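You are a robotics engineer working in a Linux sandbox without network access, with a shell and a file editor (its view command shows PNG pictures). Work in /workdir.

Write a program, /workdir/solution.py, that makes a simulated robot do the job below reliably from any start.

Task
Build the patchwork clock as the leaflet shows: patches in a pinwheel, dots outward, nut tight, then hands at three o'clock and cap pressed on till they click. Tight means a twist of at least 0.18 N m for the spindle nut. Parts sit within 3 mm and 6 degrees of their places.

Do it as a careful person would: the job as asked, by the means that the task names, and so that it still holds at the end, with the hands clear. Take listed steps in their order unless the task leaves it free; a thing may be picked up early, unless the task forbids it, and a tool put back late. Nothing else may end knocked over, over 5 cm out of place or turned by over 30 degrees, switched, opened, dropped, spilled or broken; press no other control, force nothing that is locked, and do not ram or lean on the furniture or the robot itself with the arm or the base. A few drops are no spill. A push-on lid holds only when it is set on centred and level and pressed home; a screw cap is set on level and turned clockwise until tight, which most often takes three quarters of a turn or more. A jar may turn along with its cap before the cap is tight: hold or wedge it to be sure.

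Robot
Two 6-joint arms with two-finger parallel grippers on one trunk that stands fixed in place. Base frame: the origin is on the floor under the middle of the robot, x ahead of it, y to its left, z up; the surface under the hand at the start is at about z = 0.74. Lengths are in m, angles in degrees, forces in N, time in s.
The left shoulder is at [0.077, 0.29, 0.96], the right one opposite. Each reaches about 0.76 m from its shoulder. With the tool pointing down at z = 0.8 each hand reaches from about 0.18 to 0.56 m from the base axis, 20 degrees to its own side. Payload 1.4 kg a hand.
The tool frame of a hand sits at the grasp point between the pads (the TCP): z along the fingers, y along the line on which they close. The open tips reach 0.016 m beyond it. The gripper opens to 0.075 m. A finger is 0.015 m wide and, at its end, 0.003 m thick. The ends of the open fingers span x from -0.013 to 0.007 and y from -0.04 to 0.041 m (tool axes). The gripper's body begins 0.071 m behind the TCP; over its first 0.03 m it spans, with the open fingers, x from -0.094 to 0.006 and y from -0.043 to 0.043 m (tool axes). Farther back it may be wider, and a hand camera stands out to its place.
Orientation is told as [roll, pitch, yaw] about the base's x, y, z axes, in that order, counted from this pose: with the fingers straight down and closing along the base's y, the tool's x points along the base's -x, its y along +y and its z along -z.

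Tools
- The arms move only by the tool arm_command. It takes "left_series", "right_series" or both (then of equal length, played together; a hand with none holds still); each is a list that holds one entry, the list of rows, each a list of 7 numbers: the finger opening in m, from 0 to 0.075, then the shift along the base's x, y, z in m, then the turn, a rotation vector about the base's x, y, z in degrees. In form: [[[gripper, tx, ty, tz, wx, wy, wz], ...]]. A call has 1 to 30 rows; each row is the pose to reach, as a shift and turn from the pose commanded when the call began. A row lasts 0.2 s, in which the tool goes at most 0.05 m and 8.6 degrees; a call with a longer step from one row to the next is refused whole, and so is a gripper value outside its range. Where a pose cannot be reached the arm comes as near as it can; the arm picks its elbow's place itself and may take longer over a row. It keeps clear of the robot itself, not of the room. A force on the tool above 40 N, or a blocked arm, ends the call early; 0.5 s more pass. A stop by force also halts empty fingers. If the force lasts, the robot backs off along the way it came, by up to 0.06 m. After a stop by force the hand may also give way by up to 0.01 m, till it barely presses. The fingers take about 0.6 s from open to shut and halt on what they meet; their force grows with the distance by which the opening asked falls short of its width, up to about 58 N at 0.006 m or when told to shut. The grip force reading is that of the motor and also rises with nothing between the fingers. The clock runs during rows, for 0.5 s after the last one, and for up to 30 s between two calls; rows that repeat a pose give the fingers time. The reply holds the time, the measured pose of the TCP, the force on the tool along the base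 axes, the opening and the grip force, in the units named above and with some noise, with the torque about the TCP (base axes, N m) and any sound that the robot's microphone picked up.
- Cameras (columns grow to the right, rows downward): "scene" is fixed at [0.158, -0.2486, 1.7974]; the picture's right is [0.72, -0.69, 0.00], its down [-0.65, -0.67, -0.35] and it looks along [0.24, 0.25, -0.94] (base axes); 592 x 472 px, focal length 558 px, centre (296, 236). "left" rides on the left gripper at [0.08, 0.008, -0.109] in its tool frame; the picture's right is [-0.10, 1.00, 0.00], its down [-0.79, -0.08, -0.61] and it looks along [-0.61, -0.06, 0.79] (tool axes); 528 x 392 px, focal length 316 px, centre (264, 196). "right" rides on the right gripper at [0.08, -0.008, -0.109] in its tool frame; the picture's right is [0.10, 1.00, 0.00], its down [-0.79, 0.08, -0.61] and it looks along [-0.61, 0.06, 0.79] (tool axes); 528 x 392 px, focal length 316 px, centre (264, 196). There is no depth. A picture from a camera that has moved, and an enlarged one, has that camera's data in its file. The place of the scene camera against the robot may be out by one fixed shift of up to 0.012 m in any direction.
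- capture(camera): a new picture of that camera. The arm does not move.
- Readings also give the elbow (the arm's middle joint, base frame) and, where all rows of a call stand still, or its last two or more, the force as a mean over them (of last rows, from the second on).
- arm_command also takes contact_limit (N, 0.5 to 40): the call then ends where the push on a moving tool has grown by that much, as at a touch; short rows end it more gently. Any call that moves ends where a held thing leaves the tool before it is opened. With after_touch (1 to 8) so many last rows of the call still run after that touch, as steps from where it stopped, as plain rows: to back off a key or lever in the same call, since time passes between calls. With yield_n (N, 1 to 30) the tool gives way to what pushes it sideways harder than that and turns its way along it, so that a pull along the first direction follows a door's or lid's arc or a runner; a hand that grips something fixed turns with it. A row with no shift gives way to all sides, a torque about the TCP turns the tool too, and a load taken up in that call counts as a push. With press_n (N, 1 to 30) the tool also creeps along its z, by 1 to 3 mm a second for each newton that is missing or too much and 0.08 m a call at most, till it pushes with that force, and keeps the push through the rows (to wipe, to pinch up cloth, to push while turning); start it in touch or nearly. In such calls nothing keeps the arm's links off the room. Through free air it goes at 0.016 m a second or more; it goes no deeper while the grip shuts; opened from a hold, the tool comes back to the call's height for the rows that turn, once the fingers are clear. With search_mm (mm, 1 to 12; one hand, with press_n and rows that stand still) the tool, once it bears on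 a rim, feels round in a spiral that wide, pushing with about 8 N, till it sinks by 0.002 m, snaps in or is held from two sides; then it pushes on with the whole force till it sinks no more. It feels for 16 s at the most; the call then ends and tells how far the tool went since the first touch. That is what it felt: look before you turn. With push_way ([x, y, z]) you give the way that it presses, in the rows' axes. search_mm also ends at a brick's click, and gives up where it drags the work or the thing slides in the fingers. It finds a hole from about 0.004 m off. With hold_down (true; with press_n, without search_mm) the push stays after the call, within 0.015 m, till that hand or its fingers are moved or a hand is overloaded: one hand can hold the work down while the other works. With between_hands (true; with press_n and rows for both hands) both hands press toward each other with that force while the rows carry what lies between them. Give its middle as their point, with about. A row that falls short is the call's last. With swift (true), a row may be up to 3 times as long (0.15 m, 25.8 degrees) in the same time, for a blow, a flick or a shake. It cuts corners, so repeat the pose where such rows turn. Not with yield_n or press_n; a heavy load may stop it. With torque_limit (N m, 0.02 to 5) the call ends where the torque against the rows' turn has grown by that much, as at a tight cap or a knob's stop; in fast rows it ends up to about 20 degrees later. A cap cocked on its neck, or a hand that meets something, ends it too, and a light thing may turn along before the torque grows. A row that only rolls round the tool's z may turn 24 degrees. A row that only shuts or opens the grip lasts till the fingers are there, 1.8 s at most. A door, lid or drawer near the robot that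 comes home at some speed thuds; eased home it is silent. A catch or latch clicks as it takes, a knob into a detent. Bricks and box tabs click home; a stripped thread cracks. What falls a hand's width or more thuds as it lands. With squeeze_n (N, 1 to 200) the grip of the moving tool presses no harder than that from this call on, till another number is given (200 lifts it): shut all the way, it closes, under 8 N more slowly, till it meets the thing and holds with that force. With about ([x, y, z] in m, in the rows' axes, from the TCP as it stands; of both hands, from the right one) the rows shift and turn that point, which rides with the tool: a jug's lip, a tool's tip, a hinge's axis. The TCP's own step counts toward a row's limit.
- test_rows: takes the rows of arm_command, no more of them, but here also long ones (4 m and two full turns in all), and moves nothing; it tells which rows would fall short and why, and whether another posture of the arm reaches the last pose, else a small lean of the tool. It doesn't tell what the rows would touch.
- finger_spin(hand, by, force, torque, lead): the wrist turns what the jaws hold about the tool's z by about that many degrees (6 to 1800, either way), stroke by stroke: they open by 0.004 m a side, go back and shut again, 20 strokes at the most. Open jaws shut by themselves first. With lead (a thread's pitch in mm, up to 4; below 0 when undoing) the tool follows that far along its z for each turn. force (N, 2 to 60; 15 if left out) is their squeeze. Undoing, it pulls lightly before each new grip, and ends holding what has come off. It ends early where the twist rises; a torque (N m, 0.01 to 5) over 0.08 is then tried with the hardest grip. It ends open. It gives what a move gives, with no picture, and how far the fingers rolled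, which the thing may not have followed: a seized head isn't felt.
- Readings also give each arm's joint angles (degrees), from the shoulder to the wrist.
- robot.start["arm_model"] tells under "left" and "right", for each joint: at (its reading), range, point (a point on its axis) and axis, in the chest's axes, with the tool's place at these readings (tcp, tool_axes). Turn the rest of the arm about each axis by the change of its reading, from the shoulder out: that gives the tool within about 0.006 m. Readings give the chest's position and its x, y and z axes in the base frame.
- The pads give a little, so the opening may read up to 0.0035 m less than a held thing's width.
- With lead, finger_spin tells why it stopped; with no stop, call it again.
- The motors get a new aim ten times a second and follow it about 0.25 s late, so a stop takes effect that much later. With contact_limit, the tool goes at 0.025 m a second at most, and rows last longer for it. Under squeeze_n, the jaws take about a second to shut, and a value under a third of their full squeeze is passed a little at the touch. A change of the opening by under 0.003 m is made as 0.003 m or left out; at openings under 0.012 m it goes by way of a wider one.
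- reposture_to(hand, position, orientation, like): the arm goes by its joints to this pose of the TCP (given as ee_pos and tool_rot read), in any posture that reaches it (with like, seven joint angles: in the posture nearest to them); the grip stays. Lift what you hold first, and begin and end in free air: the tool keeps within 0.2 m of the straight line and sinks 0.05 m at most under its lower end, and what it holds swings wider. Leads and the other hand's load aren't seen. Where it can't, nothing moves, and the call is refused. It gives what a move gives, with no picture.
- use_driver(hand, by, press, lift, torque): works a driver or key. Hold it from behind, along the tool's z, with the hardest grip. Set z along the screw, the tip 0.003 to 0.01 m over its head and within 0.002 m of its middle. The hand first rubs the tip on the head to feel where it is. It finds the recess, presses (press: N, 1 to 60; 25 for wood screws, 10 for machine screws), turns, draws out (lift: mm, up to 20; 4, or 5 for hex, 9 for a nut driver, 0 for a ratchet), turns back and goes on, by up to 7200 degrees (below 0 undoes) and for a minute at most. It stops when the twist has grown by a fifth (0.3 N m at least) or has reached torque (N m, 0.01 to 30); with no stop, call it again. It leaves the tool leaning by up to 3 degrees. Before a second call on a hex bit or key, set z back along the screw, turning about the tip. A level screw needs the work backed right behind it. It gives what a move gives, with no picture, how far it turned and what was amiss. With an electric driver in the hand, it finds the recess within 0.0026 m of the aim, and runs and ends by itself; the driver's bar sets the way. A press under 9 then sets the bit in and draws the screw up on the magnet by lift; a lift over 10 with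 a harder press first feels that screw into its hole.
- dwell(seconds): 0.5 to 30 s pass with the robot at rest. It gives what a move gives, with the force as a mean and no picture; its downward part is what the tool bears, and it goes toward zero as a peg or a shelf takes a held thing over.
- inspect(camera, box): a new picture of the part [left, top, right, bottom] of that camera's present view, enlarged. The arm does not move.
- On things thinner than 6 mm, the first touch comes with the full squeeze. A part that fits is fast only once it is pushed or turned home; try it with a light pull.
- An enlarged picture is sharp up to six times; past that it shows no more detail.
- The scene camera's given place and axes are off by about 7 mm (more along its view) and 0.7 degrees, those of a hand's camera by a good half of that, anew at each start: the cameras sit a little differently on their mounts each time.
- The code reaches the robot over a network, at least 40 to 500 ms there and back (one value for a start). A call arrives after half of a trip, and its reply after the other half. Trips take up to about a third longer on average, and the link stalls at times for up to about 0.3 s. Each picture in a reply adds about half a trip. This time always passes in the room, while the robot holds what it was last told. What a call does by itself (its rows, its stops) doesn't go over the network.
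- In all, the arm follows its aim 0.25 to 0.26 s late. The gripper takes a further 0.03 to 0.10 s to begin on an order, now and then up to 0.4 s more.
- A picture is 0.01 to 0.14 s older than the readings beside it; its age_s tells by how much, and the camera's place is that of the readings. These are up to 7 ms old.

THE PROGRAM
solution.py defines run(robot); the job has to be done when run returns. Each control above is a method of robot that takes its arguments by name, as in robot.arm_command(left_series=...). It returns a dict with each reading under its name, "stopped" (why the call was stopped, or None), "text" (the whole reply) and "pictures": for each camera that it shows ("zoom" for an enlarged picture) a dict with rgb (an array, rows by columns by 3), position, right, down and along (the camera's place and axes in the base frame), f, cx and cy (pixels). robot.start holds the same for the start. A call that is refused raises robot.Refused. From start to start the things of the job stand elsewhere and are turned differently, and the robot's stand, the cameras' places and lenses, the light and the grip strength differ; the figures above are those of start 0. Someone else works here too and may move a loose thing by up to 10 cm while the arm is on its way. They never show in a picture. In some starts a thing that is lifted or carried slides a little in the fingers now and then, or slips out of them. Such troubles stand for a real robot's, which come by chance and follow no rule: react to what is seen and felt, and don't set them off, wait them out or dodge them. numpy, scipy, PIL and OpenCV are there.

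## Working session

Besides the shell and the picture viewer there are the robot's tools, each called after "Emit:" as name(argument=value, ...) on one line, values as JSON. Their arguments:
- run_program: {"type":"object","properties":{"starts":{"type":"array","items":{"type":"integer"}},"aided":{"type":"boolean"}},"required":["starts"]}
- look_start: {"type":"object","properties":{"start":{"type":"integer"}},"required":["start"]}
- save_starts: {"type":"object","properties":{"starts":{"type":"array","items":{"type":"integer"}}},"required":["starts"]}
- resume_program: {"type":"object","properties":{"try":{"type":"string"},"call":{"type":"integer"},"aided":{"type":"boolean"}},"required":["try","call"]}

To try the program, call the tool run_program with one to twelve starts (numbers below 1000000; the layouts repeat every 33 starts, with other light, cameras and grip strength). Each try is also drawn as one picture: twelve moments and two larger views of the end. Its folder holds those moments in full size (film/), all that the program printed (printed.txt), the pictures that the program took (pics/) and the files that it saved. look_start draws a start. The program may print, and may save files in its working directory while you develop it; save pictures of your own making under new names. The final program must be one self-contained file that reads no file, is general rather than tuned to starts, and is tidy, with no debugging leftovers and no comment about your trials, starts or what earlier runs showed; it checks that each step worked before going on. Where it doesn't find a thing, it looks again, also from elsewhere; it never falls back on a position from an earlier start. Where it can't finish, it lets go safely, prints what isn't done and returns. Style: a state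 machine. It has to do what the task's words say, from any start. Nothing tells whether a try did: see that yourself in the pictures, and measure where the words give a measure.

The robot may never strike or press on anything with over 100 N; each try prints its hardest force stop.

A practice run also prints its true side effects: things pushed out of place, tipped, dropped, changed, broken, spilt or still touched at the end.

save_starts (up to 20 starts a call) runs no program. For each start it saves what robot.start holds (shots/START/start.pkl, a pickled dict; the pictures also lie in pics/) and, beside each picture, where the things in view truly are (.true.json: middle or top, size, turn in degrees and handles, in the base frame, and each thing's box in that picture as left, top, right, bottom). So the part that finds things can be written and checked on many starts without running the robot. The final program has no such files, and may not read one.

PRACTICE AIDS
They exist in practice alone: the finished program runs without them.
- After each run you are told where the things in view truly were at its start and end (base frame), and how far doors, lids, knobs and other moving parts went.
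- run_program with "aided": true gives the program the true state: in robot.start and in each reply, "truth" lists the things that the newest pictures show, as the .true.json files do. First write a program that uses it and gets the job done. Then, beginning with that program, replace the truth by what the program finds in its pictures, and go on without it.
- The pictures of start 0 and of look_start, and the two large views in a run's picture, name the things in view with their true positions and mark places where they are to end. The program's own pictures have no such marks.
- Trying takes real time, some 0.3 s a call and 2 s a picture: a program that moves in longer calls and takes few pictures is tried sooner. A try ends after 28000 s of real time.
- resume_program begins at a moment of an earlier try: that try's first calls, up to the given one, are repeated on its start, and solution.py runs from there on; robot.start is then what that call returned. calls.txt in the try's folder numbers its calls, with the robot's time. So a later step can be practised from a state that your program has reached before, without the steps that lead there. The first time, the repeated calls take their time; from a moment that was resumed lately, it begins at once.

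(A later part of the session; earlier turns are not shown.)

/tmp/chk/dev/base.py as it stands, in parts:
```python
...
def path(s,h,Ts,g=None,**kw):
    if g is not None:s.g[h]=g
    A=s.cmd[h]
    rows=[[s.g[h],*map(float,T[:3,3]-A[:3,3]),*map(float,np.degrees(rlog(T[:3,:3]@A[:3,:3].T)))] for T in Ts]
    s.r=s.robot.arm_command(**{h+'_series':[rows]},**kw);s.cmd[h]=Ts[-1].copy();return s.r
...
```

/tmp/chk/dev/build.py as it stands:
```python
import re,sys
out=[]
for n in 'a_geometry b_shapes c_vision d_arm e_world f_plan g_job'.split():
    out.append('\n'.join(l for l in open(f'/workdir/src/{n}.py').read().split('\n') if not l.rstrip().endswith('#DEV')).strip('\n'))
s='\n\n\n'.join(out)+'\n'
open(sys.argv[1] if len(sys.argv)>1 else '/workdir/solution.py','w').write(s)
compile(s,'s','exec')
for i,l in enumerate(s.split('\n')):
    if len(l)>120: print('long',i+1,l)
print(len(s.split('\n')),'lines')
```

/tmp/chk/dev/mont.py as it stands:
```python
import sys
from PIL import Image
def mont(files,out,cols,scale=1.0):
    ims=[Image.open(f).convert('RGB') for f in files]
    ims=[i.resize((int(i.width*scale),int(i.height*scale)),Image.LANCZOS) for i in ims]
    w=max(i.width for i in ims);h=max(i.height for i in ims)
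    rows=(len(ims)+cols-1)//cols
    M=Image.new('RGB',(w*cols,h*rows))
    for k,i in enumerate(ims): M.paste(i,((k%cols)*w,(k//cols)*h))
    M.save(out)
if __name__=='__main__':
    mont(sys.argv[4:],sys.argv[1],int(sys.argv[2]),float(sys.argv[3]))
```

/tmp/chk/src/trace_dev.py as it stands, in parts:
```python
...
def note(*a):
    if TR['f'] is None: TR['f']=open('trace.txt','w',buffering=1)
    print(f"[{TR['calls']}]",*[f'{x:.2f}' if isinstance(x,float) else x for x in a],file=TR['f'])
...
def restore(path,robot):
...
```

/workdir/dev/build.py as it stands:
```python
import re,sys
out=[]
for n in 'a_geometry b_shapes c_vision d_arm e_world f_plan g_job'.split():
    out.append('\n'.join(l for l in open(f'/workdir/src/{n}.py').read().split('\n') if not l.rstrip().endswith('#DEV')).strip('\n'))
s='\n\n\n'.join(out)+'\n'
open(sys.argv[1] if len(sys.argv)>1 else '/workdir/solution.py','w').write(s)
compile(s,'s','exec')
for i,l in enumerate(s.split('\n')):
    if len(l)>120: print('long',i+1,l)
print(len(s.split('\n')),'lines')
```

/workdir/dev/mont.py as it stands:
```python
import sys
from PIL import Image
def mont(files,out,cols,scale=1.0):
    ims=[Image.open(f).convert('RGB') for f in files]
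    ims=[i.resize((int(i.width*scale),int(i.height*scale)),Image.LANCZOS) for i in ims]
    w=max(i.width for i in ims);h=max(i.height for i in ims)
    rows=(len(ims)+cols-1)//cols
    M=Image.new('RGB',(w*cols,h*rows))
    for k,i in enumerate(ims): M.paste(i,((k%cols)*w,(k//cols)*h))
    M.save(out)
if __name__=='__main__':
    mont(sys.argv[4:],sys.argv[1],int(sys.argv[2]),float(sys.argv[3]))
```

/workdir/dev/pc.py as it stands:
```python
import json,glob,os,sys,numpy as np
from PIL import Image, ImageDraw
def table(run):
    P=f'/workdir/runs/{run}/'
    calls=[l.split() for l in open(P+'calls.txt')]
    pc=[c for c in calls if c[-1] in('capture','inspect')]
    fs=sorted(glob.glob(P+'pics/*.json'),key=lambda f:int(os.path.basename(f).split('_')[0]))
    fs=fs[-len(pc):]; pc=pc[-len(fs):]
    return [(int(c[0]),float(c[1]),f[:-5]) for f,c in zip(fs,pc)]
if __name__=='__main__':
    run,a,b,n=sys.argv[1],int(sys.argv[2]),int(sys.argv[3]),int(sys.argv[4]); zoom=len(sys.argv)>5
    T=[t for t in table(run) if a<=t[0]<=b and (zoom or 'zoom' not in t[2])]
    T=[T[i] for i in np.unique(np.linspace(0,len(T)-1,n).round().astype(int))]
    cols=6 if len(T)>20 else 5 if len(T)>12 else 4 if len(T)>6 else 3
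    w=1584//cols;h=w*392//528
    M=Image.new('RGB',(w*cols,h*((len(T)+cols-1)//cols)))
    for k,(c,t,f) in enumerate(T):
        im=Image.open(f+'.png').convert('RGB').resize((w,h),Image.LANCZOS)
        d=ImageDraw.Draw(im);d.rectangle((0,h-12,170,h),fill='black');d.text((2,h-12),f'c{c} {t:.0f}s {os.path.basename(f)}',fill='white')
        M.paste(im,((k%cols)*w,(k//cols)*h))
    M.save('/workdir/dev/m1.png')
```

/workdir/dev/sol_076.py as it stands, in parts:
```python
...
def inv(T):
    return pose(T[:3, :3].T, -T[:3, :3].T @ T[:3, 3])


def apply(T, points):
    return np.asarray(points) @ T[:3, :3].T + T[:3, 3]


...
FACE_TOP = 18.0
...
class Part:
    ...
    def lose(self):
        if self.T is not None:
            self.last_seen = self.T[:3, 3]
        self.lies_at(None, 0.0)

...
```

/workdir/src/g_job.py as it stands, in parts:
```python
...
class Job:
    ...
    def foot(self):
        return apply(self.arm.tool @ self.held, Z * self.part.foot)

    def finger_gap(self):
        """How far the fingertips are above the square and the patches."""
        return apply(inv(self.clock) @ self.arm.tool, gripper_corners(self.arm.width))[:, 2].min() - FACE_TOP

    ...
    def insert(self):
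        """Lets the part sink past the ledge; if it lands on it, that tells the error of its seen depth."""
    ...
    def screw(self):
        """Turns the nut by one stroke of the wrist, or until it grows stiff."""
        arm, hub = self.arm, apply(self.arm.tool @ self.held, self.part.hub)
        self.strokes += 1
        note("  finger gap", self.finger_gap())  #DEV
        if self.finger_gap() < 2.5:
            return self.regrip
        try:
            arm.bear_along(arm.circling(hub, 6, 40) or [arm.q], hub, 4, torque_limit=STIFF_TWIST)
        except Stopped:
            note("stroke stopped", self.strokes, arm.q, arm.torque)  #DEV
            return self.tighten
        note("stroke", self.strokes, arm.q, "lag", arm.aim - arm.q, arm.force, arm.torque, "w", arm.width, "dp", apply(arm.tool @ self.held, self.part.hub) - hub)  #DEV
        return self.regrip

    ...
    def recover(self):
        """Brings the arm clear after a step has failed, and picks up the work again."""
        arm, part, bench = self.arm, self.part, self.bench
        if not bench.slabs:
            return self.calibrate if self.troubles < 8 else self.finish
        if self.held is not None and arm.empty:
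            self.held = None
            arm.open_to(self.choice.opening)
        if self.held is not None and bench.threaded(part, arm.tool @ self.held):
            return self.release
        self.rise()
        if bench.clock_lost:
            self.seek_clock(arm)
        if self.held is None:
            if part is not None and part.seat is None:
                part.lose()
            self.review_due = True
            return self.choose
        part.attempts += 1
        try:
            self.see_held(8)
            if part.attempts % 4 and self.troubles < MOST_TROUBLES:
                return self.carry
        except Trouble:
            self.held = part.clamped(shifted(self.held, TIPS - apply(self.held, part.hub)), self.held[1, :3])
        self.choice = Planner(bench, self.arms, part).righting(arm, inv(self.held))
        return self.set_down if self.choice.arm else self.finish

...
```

View /workdir/dev/m2.png

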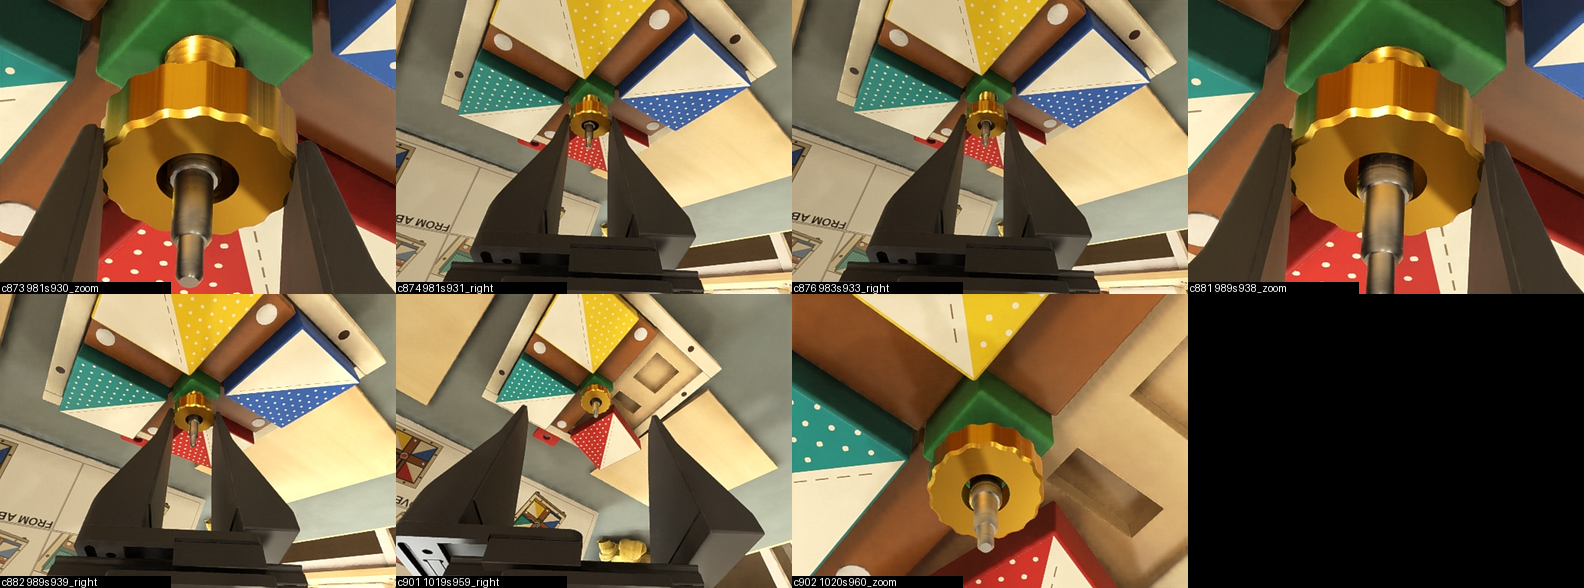

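View /workdir/dev/m1.png

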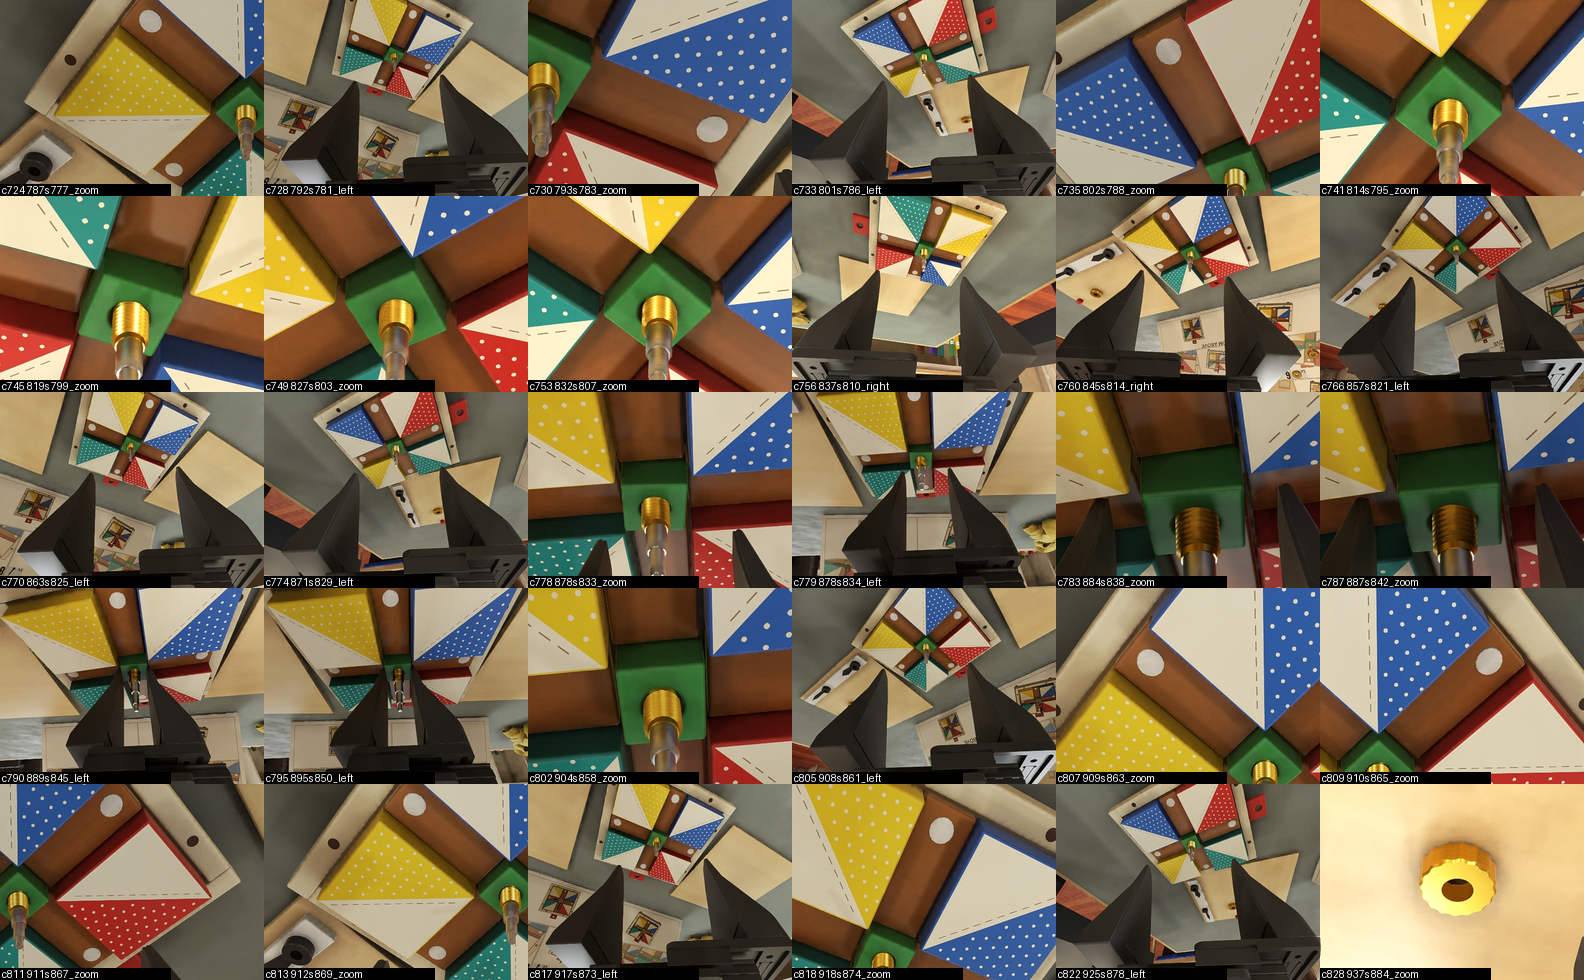

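```bash
cd /workdir && cat > solution.py <<'E'
def run(robot):
    s=robot.start
    print(' | '.join(l for l in s['text'].split('\n') if not l.startswith(('left_','chest')))[:700])
    seen={}
    for c in ('scene','right','left'):
        for t in robot.capture(camera=c)['truth']:
            if 'strip' in t['name'] or t['name']=='clock patch': seen[tuple(t['centre'])]=(t['name'][-5:],t['tilt'])
    print(seen)
E
python3 dev/pc.py 076_start345 960 1110 30 z
```

```text
(no output)
```

View /workdir/dev/m1.png

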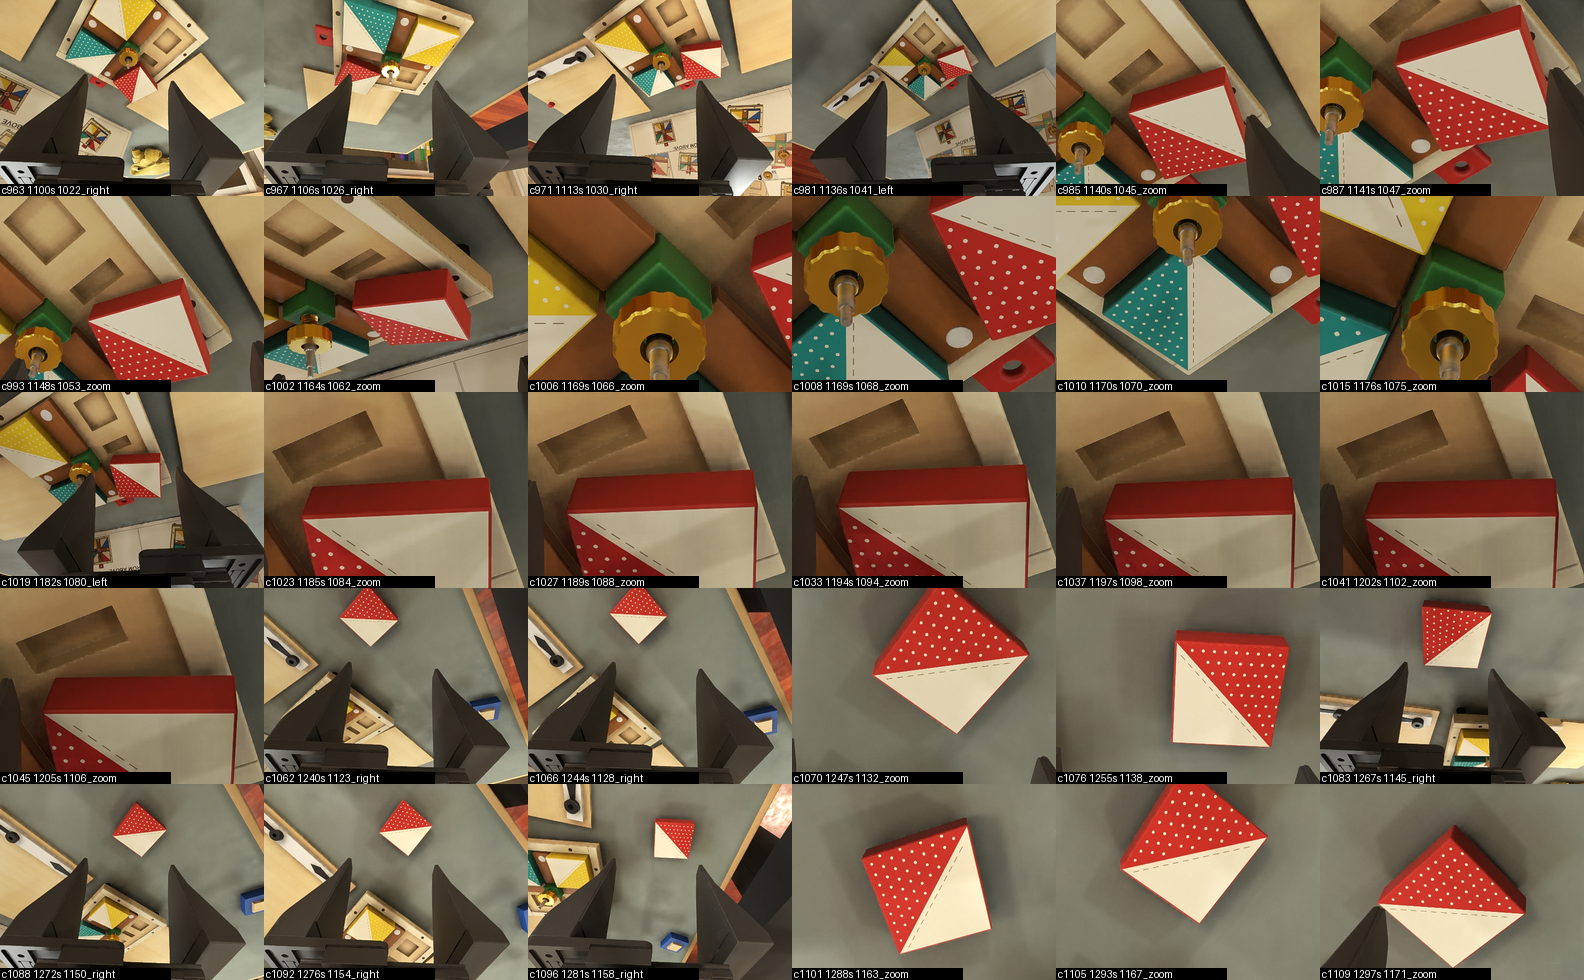

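Emit:
resume_program(try="076_start345", call=883, aided=true)

```text
start 345: the program ran to its end; ended at 996 s after 3 calls; force stops 0; side effects: clock nut is still touched; picture: runs/077_start345/film.png
truly, at the start (base frame, m): clock board middle [0.493, 0.007, 0.782], turned -85.0 degrees; clock patch middle [0.444, 0.158, 0.758], turned -52.0 degrees; clock patch middle [0.455, 0.303, 0.758], turned 113.0 degrees; clock patch middle [0.636, 0.162, 0.752], turned -169.0 degrees; clock patch middle [0.538, 0.224, 0.758], turned -86.0 degrees; hour strip middle [0.475, -0.146, 0.753], turned 163.0 degrees; hour strip middle [0.637, -0.127, 0.753], turned -103.0 degrees; hour strip middle [0.595, -0.253, 0.753], turned -93.0 degrees; hour strip middle [0.565, -0.326, 0.753], turned -13.0 degrees; centre square middle [0.525, -0.121, 0.755], turned 55.0 degrees; spindle nut middle [0.504, -0.254, 0.75], turned -116.0 degrees; hour hand middle [0.435, -0.149, 0.757], turned -93.0 degrees; minute hand middle [0.429, -0.266, 0.757], turned 177.0 degrees; spindle cap middle [0.508, -0.32, 0.752], turned -11.0 degrees; patch board middle [0.515, 0.215, 0.743], turned -90.0 degrees; clock parts board middle [0.526, -0.221, 0.746], turned -93.0 degrees
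truly, at the end (base frame, m): clock board middle [0.492, 0.007, 0.782], turned -86.0 degrees; clock patch middle [0.517, 0.049, 0.776], turned -86.0 degrees; clock patch middle [0.523, -0.032, 0.776], turned -175.0 degrees; clock patch middle [0.442, -0.038, 0.776], turned 94.0 degrees; clock patch middle [0.436, 0.043, 0.776], turned 5.0 degrees; hour strip middle [0.439, 0.003, 0.771], turned 94.0 degrees; hour strip middle [0.52, 0.009, 0.771], turned -85.0 degrees; hour strip middle [0.476, 0.046, 0.771], turned 4.0 degrees; hour strip middle [0.483, -0.035, 0.771], turned -175.0 degrees; centre square middle [0.479, 0.006, 0.779], turned 4.0 degrees; spindle nut middle [0.48, 0.006, 0.801], turned -160.0 degrees; hour hand middle [0.435, -0.149, 0.757], turned -93.0 degrees; minute hand middle [0.429, -0.266, 0.757], turned 177.0 degrees; spindle cap middle [0.508, -0.32, 0.752], turned -11.0 degrees; patch board middle [0.515, 0.215, 0.743], turned -90.0 degrees; clock parts board middle [0.526, -0.221, 0.746], turned -93.0 degrees
time_s: 995.1 | right_ee_pos: [0.479, 0.0147, 0.8209] | right_tool_rot: [3.2, -17.1, -38.8] | right_ft_force: [6.9, 5.3, 4.1] | right_ft_torque: [0.16, -0.12, -0.14] | right_grip_width: 0.0242 | right_finger_force: 54.0 | right_joint angles: [37.4, 61.7, 0.0, 46.6, 64.4, 105.8, 74.7] | right_elbow: [0.2601, -0.1473, 1.085] | right joints allow a turn about the tool's z of: [40.0, -40.0] | stopped in row 15 (right hand): the torque grew by the amount asked; the commanded pose is now the measured one
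{(0.517, 0.049, 0.776): ('patch', 0), (0.523, -0.032, 0.776): ('patch', 0), (0.442, -0.038, 0.776): ('patch', 0), (0.436, 0.043, 0.776): ('patch', 0), (0.439, 0.003, 0.771): ('strip', 0), (0.483, -0.035, 0.771): ('strip', 0), (0.52, 0.009, 0.771): ('strip', 0), (0.476, 0.046, 0.771): ('strip', 0)}
```

Emit:
resume_program(try="076_start345", call=894, aided=true)

```text
start 345: the program ran to its end; ended at 1007 s after 3 calls; force stops 0; side effects: clock nut is still touched; picture: runs/078_start345/film.png
truly, at the start (base frame, m): clock board middle [0.493, 0.007, 0.782], turned -85.0 degrees; clock patch middle [0.444, 0.158, 0.758], turned -52.0 degrees; clock patch middle [0.455, 0.303, 0.758], turned 113.0 degrees; clock patch middle [0.636, 0.162, 0.752], turned -169.0 degrees; clock patch middle [0.538, 0.224, 0.758], turned -86.0 degrees; hour strip middle [0.475, -0.146, 0.753], turned 163.0 degrees; hour strip middle [0.637, -0.127, 0.753], turned -103.0 degrees; hour strip middle [0.595, -0.253, 0.753], turned -93.0 degrees; hour strip middle [0.565, -0.326, 0.753], turned -13.0 degrees; centre square middle [0.525, -0.121, 0.755], turned 55.0 degrees; spindle nut middle [0.504, -0.254, 0.75], turned -116.0 degrees; hour hand middle [0.435, -0.149, 0.757], turned -93.0 degrees; minute hand middle [0.429, -0.266, 0.757], turned 177.0 degrees; spindle cap middle [0.508, -0.32, 0.752], turned -11.0 degrees; patch board middle [0.515, 0.215, 0.743], turned -90.0 degrees; clock parts board middle [0.526, -0.221, 0.746], turned -93.0 degrees
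truly, at the end (base frame, m): clock board middle [0.492, 0.007, 0.782], turned -86.0 degrees; clock patch middle [0.519, 0.057, 0.782], turned -102.0 degrees; clock patch middle [0.523, -0.032, 0.776], turned -176.0 degrees; clock patch middle [0.442, -0.038, 0.776], turned 94.0 degrees; clock patch middle [0.227, 0.185, 0.752], turned 159.0 degrees; hour strip middle [0.44, 0.003, 0.771], turned 95.0 degrees; hour strip middle [0.52, 0.009, 0.771], turned -87.0 degrees; hour strip middle [0.483, -0.035, 0.771], turned -175.0 degrees; centre square middle [0.479, 0.006, 0.779], turned 3.0 degrees; spindle nut middle [0.48, 0.006, 0.801], turned -169.0 degrees; hour hand middle [0.435, -0.149, 0.757], turned -93.0 degrees; minute hand middle [0.429, -0.266, 0.757], turned 177.0 degrees; spindle cap middle [0.508, -0.32, 0.752], turned -11.0 degrees; patch board middle [0.515, 0.215, 0.743], turned -90.0 degrees; clock parts board middle [0.526, -0.221, 0.746], turned -93.0 degrees; clock leaflet middle [0.786, -0.006, 0.873], turned -91.0 degrees
time_s: 1006.7 | right_ee_pos: [0.4798, 0.0119, 0.8161] | right_tool_rot: [2.6, -16.5, -58.8] | right_ft_force: [-7.1, -6.4, 10.6] | right_ft_torque: [0.01, 0.11, 0.05] | right_grip_width: 0.023 | right_finger_force: 54.0 | right_joint angles: [37.2, 66.7, 0.0, 37.6, 74.8, 106.7, 95.5] | right_elbow: [0.2691, -0.1413, 1.064] | right joints allow a turn about the tool's z of: [20.0, -10.0] | heard: thud
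{(0.519, 0.057, 0.782): ('patch', 9), (0.523, -0.032, 0.776): ('patch', 0), (0.442, -0.038, 0.776): ('patch', 0), (0.232, 0.139, 0.801): ('patch', 104), (0.44, 0.003, 0.771): ('strip', 0), (0.52, 0.009, 0.771): ('strip', 0), (0.572, 1.432, 1.156): ('strip', 139), (0.483, -0.035, 0.771): ('strip', 0), (0.228, 0.186, 0.757): ('patch', 171), (0.579, 2.075, 0.847): ('strip', 122), (0.227, 0.185, 0.752): ('patch', 180)}
```

```bash
cd /workdir && cat >> solution.py <<'E'
    robot.inspect(camera='right',box=[170,80,350,215])
E
```

```text
(no output)
```

Emit:
resume_program(try="076_start345", call=893, aided=true)

```text
start 345: the program ran to its end; ended at 1007 s after 4 calls; force stops 0; side effects: clock nut is still touched; picture: runs/079_start345/film.png
truly, at the start (base frame, m): clock board middle [0.493, 0.007, 0.782], turned -85.0 degrees; clock patch middle [0.444, 0.158, 0.758], turned -52.0 degrees; clock patch middle [0.455, 0.303, 0.758], turned 113.0 degrees; clock patch middle [0.636, 0.162, 0.752], turned -169.0 degrees; clock patch middle [0.538, 0.224, 0.758], turned -86.0 degrees; hour strip middle [0.475, -0.146, 0.753], turned 163.0 degrees; hour strip middle [0.637, -0.127, 0.753], turned -103.0 degrees; hour strip middle [0.595, -0.253, 0.753], turned -93.0 degrees; hour strip middle [0.565, -0.326, 0.753], turned -13.0 degrees; centre square middle [0.525, -0.121, 0.755], turned 55.0 degrees; spindle nut middle [0.504, -0.254, 0.75], turned -116.0 degrees; hour hand middle [0.435, -0.149, 0.757], turned -93.0 degrees; minute hand middle [0.429, -0.266, 0.757], turned 177.0 degrees; spindle cap middle [0.508, -0.32, 0.752], turned -11.0 degrees; patch board middle [0.515, 0.215, 0.743], turned -90.0 degrees; clock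 parts board middle [0.526, -0.221, 0.746], turned -93.0 degrees
truly, at the end (base frame, m): clock board middle [0.491, 0.007, 0.782], turned -85.0 degrees; clock patch middle [0.517, 0.049, 0.776], turned -85.0 degrees; clock patch middle [0.523, -0.031, 0.776], turned -175.0 degrees; clock patch middle [0.442, -0.037, 0.776], turned 94.0 degrees; clock patch middle [0.436, 0.043, 0.776], turned 5.0 degrees; hour strip middle [0.439, 0.003, 0.771], turned 94.0 degrees; hour strip middle [0.52, 0.009, 0.771], turned -85.0 degrees; hour strip middle [0.476, 0.051, 0.777], turned 6.0 degrees; hour strip middle [0.483, -0.035, 0.771], turned -175.0 degrees; centre square middle [0.479, 0.006, 0.779], turned 4.0 degrees; spindle nut middle [0.48, 0.006, 0.801], turned -176.0 degrees; hour hand middle [0.435, -0.149, 0.757], turned -93.0 degrees; minute hand middle [0.429, -0.266, 0.757], turned 177.0 degrees; spindle cap middle [0.508, -0.32, 0.752], turned -11.0 degrees; patch board middle [0.515, 0.215, 0.743], turned -90.0 degrees; clock parts board middle [0.526, -0.221, 0.746], turned -93.0 degrees
time_s: 1005.7 | right_ee_pos: [0.4778, 0.0143, 0.8166] | right_tool_rot: [2.3, -16.3, -56.2] | right_ft_force: [-8.1, -7.9, 10.3] | right_ft_torque: [0.07, 0.01, 0.08] | right_grip_width: 0.0242 | right_finger_force: 54.0 | right_joint angles: [37.5, 66.6, 0.0, 37.7, 74.4, 106.4, 93.1] | right_elbow: [0.2681, -0.1403, 1.065] | right joints allow a turn about the tool's z of: [20.0, -20.0]
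{(0.517, 0.049, 0.776): ('patch', 0), (0.523, -0.032, 0.776): ('patch', 0), (0.442, -0.038, 0.776): ('patch', 0), (0.436, 0.043, 0.776): ('patch', 0), (0.439, 0.003, 0.771): ('strip', 0), (0.52, 0.009, 0.771): ('strip', 0), (0.476, 0.049, 0.772): ('strip', 1), (0.483, -0.035, 0.771): ('strip', 0), (0.517, 0.05, 0.776): ('patch', 0), (0.523, -0.031, 0.776): ('patch', 0), (0.442, -0.037, 0.776): ('patch', 0), (0.476, 0.051, 0.773): ('strip', 9), (0.475, 0.053, 0.769): ('strip', 7)}
```

```bash
cd /workdir && cp dev/sol_076.py solution.py; ls runs/079_start345/pics runs/078_start345/pics | grep png | tr '\n' ' '; python3 dev/mont.py dev/m1.png 3 1.0 $(ls runs/079_start345/pics/*right.png | sort -V | tail -1) $(ls runs/079_start345/pics/*zoom.png | sort -V | tail -1) $(ls runs/078_start345/pics/*right.png | sort -V | tail -1)
```

```text
955_scene.png 956_right.png 957_left.png 954_scene.png 955_right.png 956_left.png 957_zoom.png 
```

View /workdir/dev/m1.png

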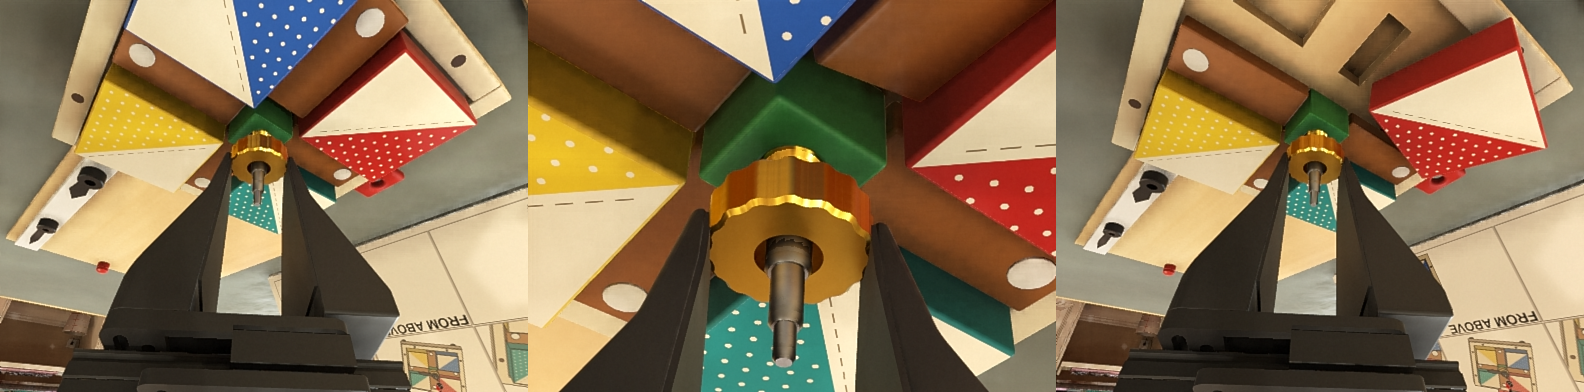

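```bash
cd /workdir && cat > dev/stub_shake.py <<'E'
import numpy as np, cv2
np.set_printoptions(precision=2,suppress=True,linewidth=200)
def shake(robot,tag,n=5):
    ims=[];nut=[];w=[]
    for i in range(n):
        r=robot.inspect(camera='right',box=[130,20,290,140])
        ims.append(r['pictures']['zoom']['rgb'].mean(2).astype(np.float32))
        nut+=[(t['yaw'],t['tilt']) for t in r['truth'] if 'nut' in t['name']]
    d=np.array([cv2.phaseCorrelate(ims[0],i)[0] for i in ims])
    print(tag,'px',np.ptp(d,axis=0),'nut',nut,'F',r.get('right_ft_force'),r.get('right_ft_torque'),r.get('right_grip_width'),r.get('right_finger_force'))
def run(robot):
    s=robot.start;print(s['right_ft_force'],s['right_ft_torque'],s['right_grip_width'])
    shake(robot,'as is')
    r=robot.arm_command(right_series=[[[0,0,0,0,0,0,0]]*3],squeeze_n=20);print(r['right_ft_force'],r['right_grip_width'],r['right_finger_force'])
    shake(robot,'squeeze 20')
    r=robot.arm_command(right_series=[[[0,0,0,0,0,0,0]]*3],squeeze_n=50);print(r['right_ft_force'],r['right_grip_width'],r['right_finger_force'])
    shake(robot,'squeeze 50')
    r=robot.reposture_to(hand='right',position=r['right_ee_pos'],orientation=r['right_tool_rot']);print(r['right_ft_force'])
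    shake(robot,'eased')
    robot.arm_command(right_series=[[[0.05,0,0,0,0,0,0]]*3])
    shake(robot,'open',3)
E
cp dev/stub_shake.py solution.py
python3 - <<'E'
import glob,re
n=0;tot=0;early=[];fin=[]
for f in sorted(glob.glob('/workdir/runs/0[3-6]*/trace.txt')):
    L=open(f).read().split('\n');h=None;last=None;any_=False
    for l in L:
        m=re.match(r'\[\d+\]   nut ([\d.]+) \[.*?\] ([\d.-]+)',l)
        if m: h=float(m.group(2))
        if '] stroke stopped' in l:
            tot+=1;last=h
            if h is None or h>20.5: early.append((f.split('/')[-2],h))
        elif '] stroke ' in l: tot+=1;any_=True
    if any_: n+=1;fin.append(last)
print(n,tot,len(early));print(early);print(sorted(x for x in fin if x))
E
```

```text
36 447 7
[('051_start156', None), ('056_start206', None), ('056_start210', None), ('059_start227', None), ('059_start231', None), ('060_start240', None), ('060_start242', None)]
[17.92, 17.99, 18.15, 18.19, 18.19, 18.21, 18.27, 18.28, 18.31, 18.32, 18.33, 18.34, 18.34, 18.35, 18.4, 18.41, 18.44, 18.45, 18.45, 18.46, 18.5, 18.54, 18.55, 18.59, 18.6, 18.72, 18.88, 18.89, 18.94, 18.94, 18.97, 19.02, 19.02, 19.08, 19.11, 19.16]
```

Emit:
resume_program(try="076_start345", call=890, aided=true)

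```text
start 345: the program ran to its end; ended at 1013 s after 27 calls; force stops 0; side effects: none; picture: runs/080_start345/film.png
truly, at the start (base frame, m): clock board middle [0.493, 0.007, 0.782], turned -85.0 degrees; clock patch middle [0.444, 0.158, 0.758], turned -52.0 degrees; clock patch middle [0.455, 0.303, 0.758], turned 113.0 degrees; clock patch middle [0.636, 0.162, 0.752], turned -169.0 degrees; clock patch middle [0.538, 0.224, 0.758], turned -86.0 degrees; hour strip middle [0.475, -0.146, 0.753], turned 163.0 degrees; hour strip middle [0.637, -0.127, 0.753], turned -103.0 degrees; hour strip middle [0.595, -0.253, 0.753], turned -93.0 degrees; hour strip middle [0.565, -0.326, 0.753], turned -13.0 degrees; centre square middle [0.525, -0.121, 0.755], turned 55.0 degrees; spindle nut middle [0.504, -0.254, 0.75], turned -116.0 degrees; hour hand middle [0.435, -0.149, 0.757], turned -93.0 degrees; minute hand middle [0.429, -0.266, 0.757], turned 177.0 degrees; spindle cap middle [0.508, -0.32, 0.752], turned -11.0 degrees; patch board middle [0.515, 0.215, 0.743], turned -90.0 degrees; clock parts board middle [0.526, -0.221, 0.746], turned -93.0 degrees
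truly, at the end (base frame, m): clock board middle [0.492, 0.007, 0.782], turned -86.0 degrees; clock patch middle [0.517, 0.049, 0.776], turned -86.0 degrees; clock patch middle [0.523, -0.032, 0.776], turned -175.0 degrees; clock patch middle [0.442, -0.038, 0.776], turned 94.0 degrees; clock patch middle [0.436, 0.043, 0.776], turned 5.0 degrees; hour strip middle [0.439, 0.003, 0.771], turned 94.0 degrees; hour strip middle [0.52, 0.009, 0.771], turned -85.0 degrees; hour strip middle [0.476, 0.046, 0.771], turned 4.0 degrees; hour strip middle [0.483, -0.035, 0.771], turned -175.0 degrees; centre square middle [0.479, 0.006, 0.779], turned 4.0 degrees; spindle nut middle [0.48, 0.006, 0.801], turned -171.0 degrees; hour hand middle [0.435, -0.149, 0.757], turned -93.0 degrees; minute hand middle [0.429, -0.266, 0.757], turned 177.0 degrees; spindle cap middle [0.508, -0.32, 0.752], turned -11.0 degrees; patch board middle [0.515, 0.215, 0.743], turned -90.0 degrees; clock parts board middle [0.526, -0.221, 0.746], turned -93.0 degrees
[-8.6, -7.8, 10.0] [0.13, -0.03, 0.08] 0.0242
as is px [0.14 0.04] nut [(-171.0, 0), (177.0, 0), (-171.0, 0), (177.0, 0), (-171.0, 0), (177.0, 0), (-171.0, 0), (177.0, 0), (-171.0, 0), (177.0, 0)] F None None None None
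[-3.7, -2.2, 10.2] 0.0245 22.6
squeeze 20 px [0.01 0.01] nut [(-171.0, 0), (177.0, 0), (-171.0, 0), (177.0, 0), (-171.0, 0), (177.0, 0), (-171.0, 0), (177.0, 0), (-171.0, 0), (177.0, 0)] F None None None None
[-6.5, -5.9, 9.5] 0.0242 52.3
squeeze 50 px [0.04 0.02] nut [(-171.0, 0), (177.0, 0), (-171.0, 0), (177.0, 0), (-171.0, 0), (177.0, 0), (-171.0, 0), (177.0, 0), (-171.0, 0), (177.0, 0)] F None None None None
[-8.4, -6.4, -1.4]
eased px [0.02 0.01] nut [(-171.0, 0), (177.0, 0), (-171.0, 0), (177.0, 0), (-171.0, 0), (177.0, 0), (-171.0, 0), (177.0, 0), (-171.0, 0), (177.0, 0)] F None None None None
open px [0.01 0.01] nut [(-171.0, 0), (177.0, 0), (-171.0, 0), (177.0, 0), (-171.0, 0), (177.0, 0)] F None None None None
```

```bash
cd /workdir && python3 - <<'E'
import glob,re,numpy as np
S1=[];S=[];T1=[];T=[]
for f in sorted(glob.glob('/workdir/runs/0[5-6]*/trace.txt')):
    k=0
    for l in open(f):
        v=re.findall(r'\[([^\]]*)\]',l)
        if '] stroke stopped' in l: k=int(l.split()[3])
        elif '] stroke ' in l:
            k=int(l.split()[2]);F=np.array(v[3].split(),float);(S1 if k==1 else S).append(np.hypot(*F[:2]))
        elif ']   tighten' in l:
            F=np.array(v[2].split(),float);(T1 if k==1 else T).append(np.hypot(*F[:2]))
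for n,x in (('first stroke',S1),('later',S),('false tighten',T1),('tighten',T)): print(n,len(x),np.percentile(x,[10,50,75,90,99]).round(1))
E
grep -h "stroke\|  nut\|tighten\|finger gap" runs/060_start242/trace.txt | cut -c1-210 | head -34
```

```text
first stroke 27 [ 5.4  9.  10.6 11.7 12.4]
later 344 [ 6.2  8.5  9.9 10.7 11.9]
false tighten 50 [ 2.3  6.5  8.3  9.4 10.7]
tighten 156 [2.8 6.1 7.2 8.2 9.4]
[159]     nut [ 471.79 -177.69  750.5 ] 175.21 0.00
[1303]   finger gap 11.67
[1305] stroke stopped 1 [ 41.75  64.26  42.15  66.46 -14.11 -58.81] [ 0.04 -0.03  0.01]
[1305] STATE tighten t 1485.70 cpu 135.31
[1306]   tighten -61.30 0.08 lag [ 0.14  4.29  2.87  1.1  -0.69 -0.93] [-7.1 -7.1 10.1] w 24.10 gap 9.84
[1307]   tighten -63.11 0.08 lag [-0.19  1.88  2.88 -1.13 -0.79 -1.17] [ 6.1  6.3 10.4] w 24.10 gap 10.66
[1308]   tighten -65.58 0.09 lag [ 0.2   4.94  1.54  1.92 -0.6  -0.77] [-3.4 -5.4 11.1] w 24.10 gap 9.73
[1309]   tighten -67.31 0.13 lag [-0.26  3.2   1.75  1.63  1.19 -1.1 ] [-6.3 -6.4  5.1] w 24.10 gap 10.30
[1310]   tighten -69.41 0.13 lag [ 0.3   3.58  0.31  2.65 -0.81 -1.08] [-1.2 -3.1  4.2] w 24.10 gap 10.77
[1311]   tighten -71.70 0.10 lag [-0.36  4.58  2.25  1.21 -0.69 -0.87] [-4.3 -5.1 11. ] w 24.10 gap 9.64
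[1312]   tighten -73.11 0.08 lag [-0.15  1.89  2.74 -1.28 -0.9  -1.54] [0.5 1.3 7.3] w 24.10 gap 10.36
[1313]   tighten -75.70 0.06 lag [ 0.24  4.15  3.23  0.28 -0.69 -1.03] [-4.2 -5.2 11.1] w 24.10 gap 10.10
[1314]   tighten -77.29 0.09 lag [-0.17  2.13  2.4  -1.4  -0.41 -1.53] [-4.3 -4.6  8. ] w 24.10 gap 11.02
[1315]   tighten -79.90 0.07 lag [ 0.25  4.75  2.17  0.62 -0.74 -1.01] [-6.9 -6.3 10.6] w 24.10 gap 10.71
[1315]   finger gap 10.71
[1316] stroke 2 [ 42.03  70.83  28.9   79.58 -16.68 -79.9 ] lag [ 0.05  1.24  1.43 -0.21  0.09 -0.02] [4.2 3.8 7. ] [ 0.15 -0.13  0.01] w 24.10 dp [0.82 0.63 1.23]
[1324]   nut 0.63 [-0.07  0.22 26.81] 26.99 0.73 clock [454.3   50.38 769.79] 3.53
[1337]   finger gap 11.94
[1339] stroke 3 [ -33.12   51.43   66.92   66.61  -13.72 -106.5 ] lag [ 0.05  2.79 -0.44  1.93  1.21 -1.26] [-4.4  2.5  3.9] [0.05 0.25 0.08] w 23.00 dp [-0.24  1.64 -2.12]
[1346]   nut 0.64 [-0.11  0.23 26.01] 26.17 0.68 clock [454.38  50.89 769.86] 3.62
[1355]   finger gap 11.54
[1357] stroke 4 [ -33.13   52.11   65.73   67.82  -14.12 -106.69] lag [-0.13  2.5   0.05  1.34  1.63 -1.05] [-8.2  4.1  3.4] [0.06 0.1  0.11] w 24.50 dp [-1.31  0.43 -1.9 ]
[1364]   nut 0.63 [ 0.11  0.48 24.75] 25.26 0.57 clock [454.38  50.69 769.84] 3.58
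[1371]   finger gap 10.20
[1373] stroke 5 [ -33.12   51.38   67.41   66.12  -14.11 -106.4 ] lag [ 0.04  2.65 -0.39  1.84  1.58 -1.22] [-5.6  3.5  3.5] [0.08 0.21 0.11] w 24.70 dp [-0.65  1.23 -1.75]
[1380]   nut 0.67 [-0.07  0.26 24.23] 24.43 0.55 clock [454.75  51.01 769.82] 3.62
[1383]   finger gap 9.66
[1385] stroke 6 [ -33.17   50.98   68.29   65.3   -14.19 -106.51] lag [ 0.13  2.79 -0.92  2.39  1.38 -1.23] [-8.9  4.6  2.6] [-0.27 -0.27  0.1 ] w 23.00 dp [-0.15  1.68 -1.92]
[1392]   nut 0.63 [-0.13  0.32 23.32] 23.55 0.41 clock [454.39  50.99 769.76] 3.61
[1397]   finger gap 8.44
[1399] stroke 7 [ -33.23   51.56   67.52   65.94  -14.01 -106.4 ] lag [ 0.09  2.45 -0.32  1.81  1.4  -1.5 ] [-5.7  3.4  3.4] [0.15 0.18 0.09] w 24.50 dp [-0.68  1.47 -2.07]
[1406]   nut 0.65 [ 0.18  0.53 22.04] 22.64 0.49 clock [454.37  50.89 769.87] 3.61
[1413]   finger gap 8.50
[1415] stroke 8 [ -33.28   52.07   66.48   66.79  -13.99 -106.51] lag [-0.12  2.74 -0.96  2.17  1.52 -1.22] [-7.1  4.   2.3] [0.05 0.19 0.09] w 24.70 dp [-1.68  0.66 -1.85]
```

```bash
cd /workdir && python3 - <<'E'
p='src/g_job.py'; s=open(p).read()
old='''        self.strokes += 1
        note("  finger gap", self.finger_gap())  #DEV
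'''
new='''        nearly_down = apply(inv(self.clock), self.foot())[2] < FACE_TOP + 4
        self.strokes += 1
        note("  finger gap", self.finger_gap(), "height", apply(inv(self.clock), self.foot())[2])  #DEV
'''
assert s.count(old)==1; s=s.replace(old,new)
old='''#DEV
            return self.tighten
'''
new='''#DEV
            return self.tighten if nearly_down else self.regrip
'''
assert s.count(old)==1; s=s.replace(old,new)
old='"""Turns the nut by one stroke of the wrist, or until it grows stiff."""'
new='"""Turns the nut by one stroke of the wrist, or until it grows stiff; one that binds early is not forced."""'
assert s.count(old)==1; s=s.replace(old,new)
old='''            if part is not None and part.seat is None:
                part.lose()
'''
new='''            if part is not None and part.seat is None and not (part.kind == "strip" and part.fastenings):
                part.lose()
'''
assert s.count(old)==1; s=s.replace(old,new)
open(p,'w').write(s)
E
python3 dev/build.py && cp solution.py dev/sol_081.py && tar czf src_ctx14c.tgz src; diff dev/sol_076.py solution.py
cat > dev/k9.py <<'E'
import sys,glob; sys.path.insert(0,'/workdir/dev')
from devsol import *
for d in sorted(glob.glob('/workdir/runs/060*')+glob.glob('/workdir/runs/059*')):
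    out=[]
    for f in sorted(glob.glob(d+'/ck/*_screw.pkl')):
        job,_=restore(f,None); out.append(round(float(apply(inv(job.clock),job.foot())[2]),1))
    print(d[-12:],out)
E
python3 dev/k9.py
```

```text
2596 lines
2458c2458
<         """Turns the nut by one stroke of the wrist, or until it grows stiff."""
---
>         """Turns the nut by one stroke of the wrist, or until it grows stiff; one that binds early is not forced."""
2459a2460
>         nearly_down = apply(inv(self.clock), self.foot())[2] < FACE_TOP + 4
2466c2467
<             return self.tighten
---
>             return self.tighten if nearly_down else self.regrip
2553c2554
<             if part is not None and part.seat is None:
---
>             if part is not None and part.seat is None and not (part.kind == "strip" and part.fastenings):
059_start221 [26.7, 26.6, 25.6, 24.9, 23.4, 21.8, 21.4, 20.8, 19.9, 19.1, 18.3]
059_start222 [27.3, 27.2, 26.4, 26.1, 25.2, 24.8, 24.3, 23.6, 23.5, 22.7, 21.8, 21.2, 20.7, 20.3, 19.6, 18.7, 16.4, 18.6]
059_start223 [27.1, 26.2, 25.2, 24.9, 23.8, 23.0, 21.5, 21.2, 20.2, 19.4, 18.5]
059_start224 [26.8, 25.0, 25.4, 24.4, 23.7, 22.9, 23.0, 21.3, 20.0, 19.2, 18.4, 18.2]
059_start225 [27.2, 27.0, 26.3, 25.4, 24.4, 23.6, 23.1, 22.0, 21.3, 20.5, 19.7, 18.9]
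059_start226 [27.3, 26.6, 26.1, 25.2, 24.4, 23.4, 22.4, 21.7, 20.8, 20.0, 19.1]
059_start227 [26.4, 25.7, 26.6, 26.0, 25.0, 24.3, 23.8, 22.5, 22.0, 20.9, 20.1, 19.3, 18.4]
059_start228 [27.1, 27.3, 26.2, 24.7, 24.7, 24.2, 23.1, 22.3, 21.4, 20.5, 18.7, 19.1]
059_start229 [27.0, 27.1, 26.0, 26.0, 25.5, 24.7, 24.3, 23.9, 23.4, 23.0, 22.3, 21.7, 21.4, 20.8, 20.4, 19.9, 19.4, 18.6]
059_start230 [27.0, 26.7, 25.9, 25.3, 24.7, 23.7, 23.0, 21.9, 21.1, 19.8, 18.8, 18.0, 17.9]
059_start231 [27.4, 27.2, 26.0, 25.1, 24.1, 23.4, 22.5, 21.6, 20.9, 19.8, 18.9, 18.4]
059_start232 [27.1, 27.0, 26.3, 25.2, 24.4, 23.7, 22.8, 21.9, 21.0, 20.2, 19.3, 18.4]
060_start240 [27.1, 26.7, 26.5, 25.4, 24.6, 22.5, 22.7, 21.6, 21.1, 19.8, 18.9, 18.2, 18.2, 18.1, 18.1]
060_start241 [27.2, 26.8, 26.2, 25.3, 24.3, 23.4, 22.4, 21.7, 20.9, 20.4, 19.3]
060_start242 [26.8, 26.2, 27.0, 26.1, 25.3, 24.4, 23.6, 22.5, 21.8, 21.0, 20.0, 19.2]
060_start243 [27.6, 26.6, 26.0, 25.2, 24.0, 23.2, 22.2, 21.5, 20.4, 19.7, 18.9]
060_start244 [27.7, 26.8, 25.9, 25.2, 24.3, 23.3, 22.4, 21.7, 20.7, 19.9, 19.1, 18.2, 15.7, 18.2]
060_start245 [27.1, 26.7, 26.0, 25.3, 24.3, 23.4, 22.6, 21.7, 20.9, 19.8, 18.9]
```

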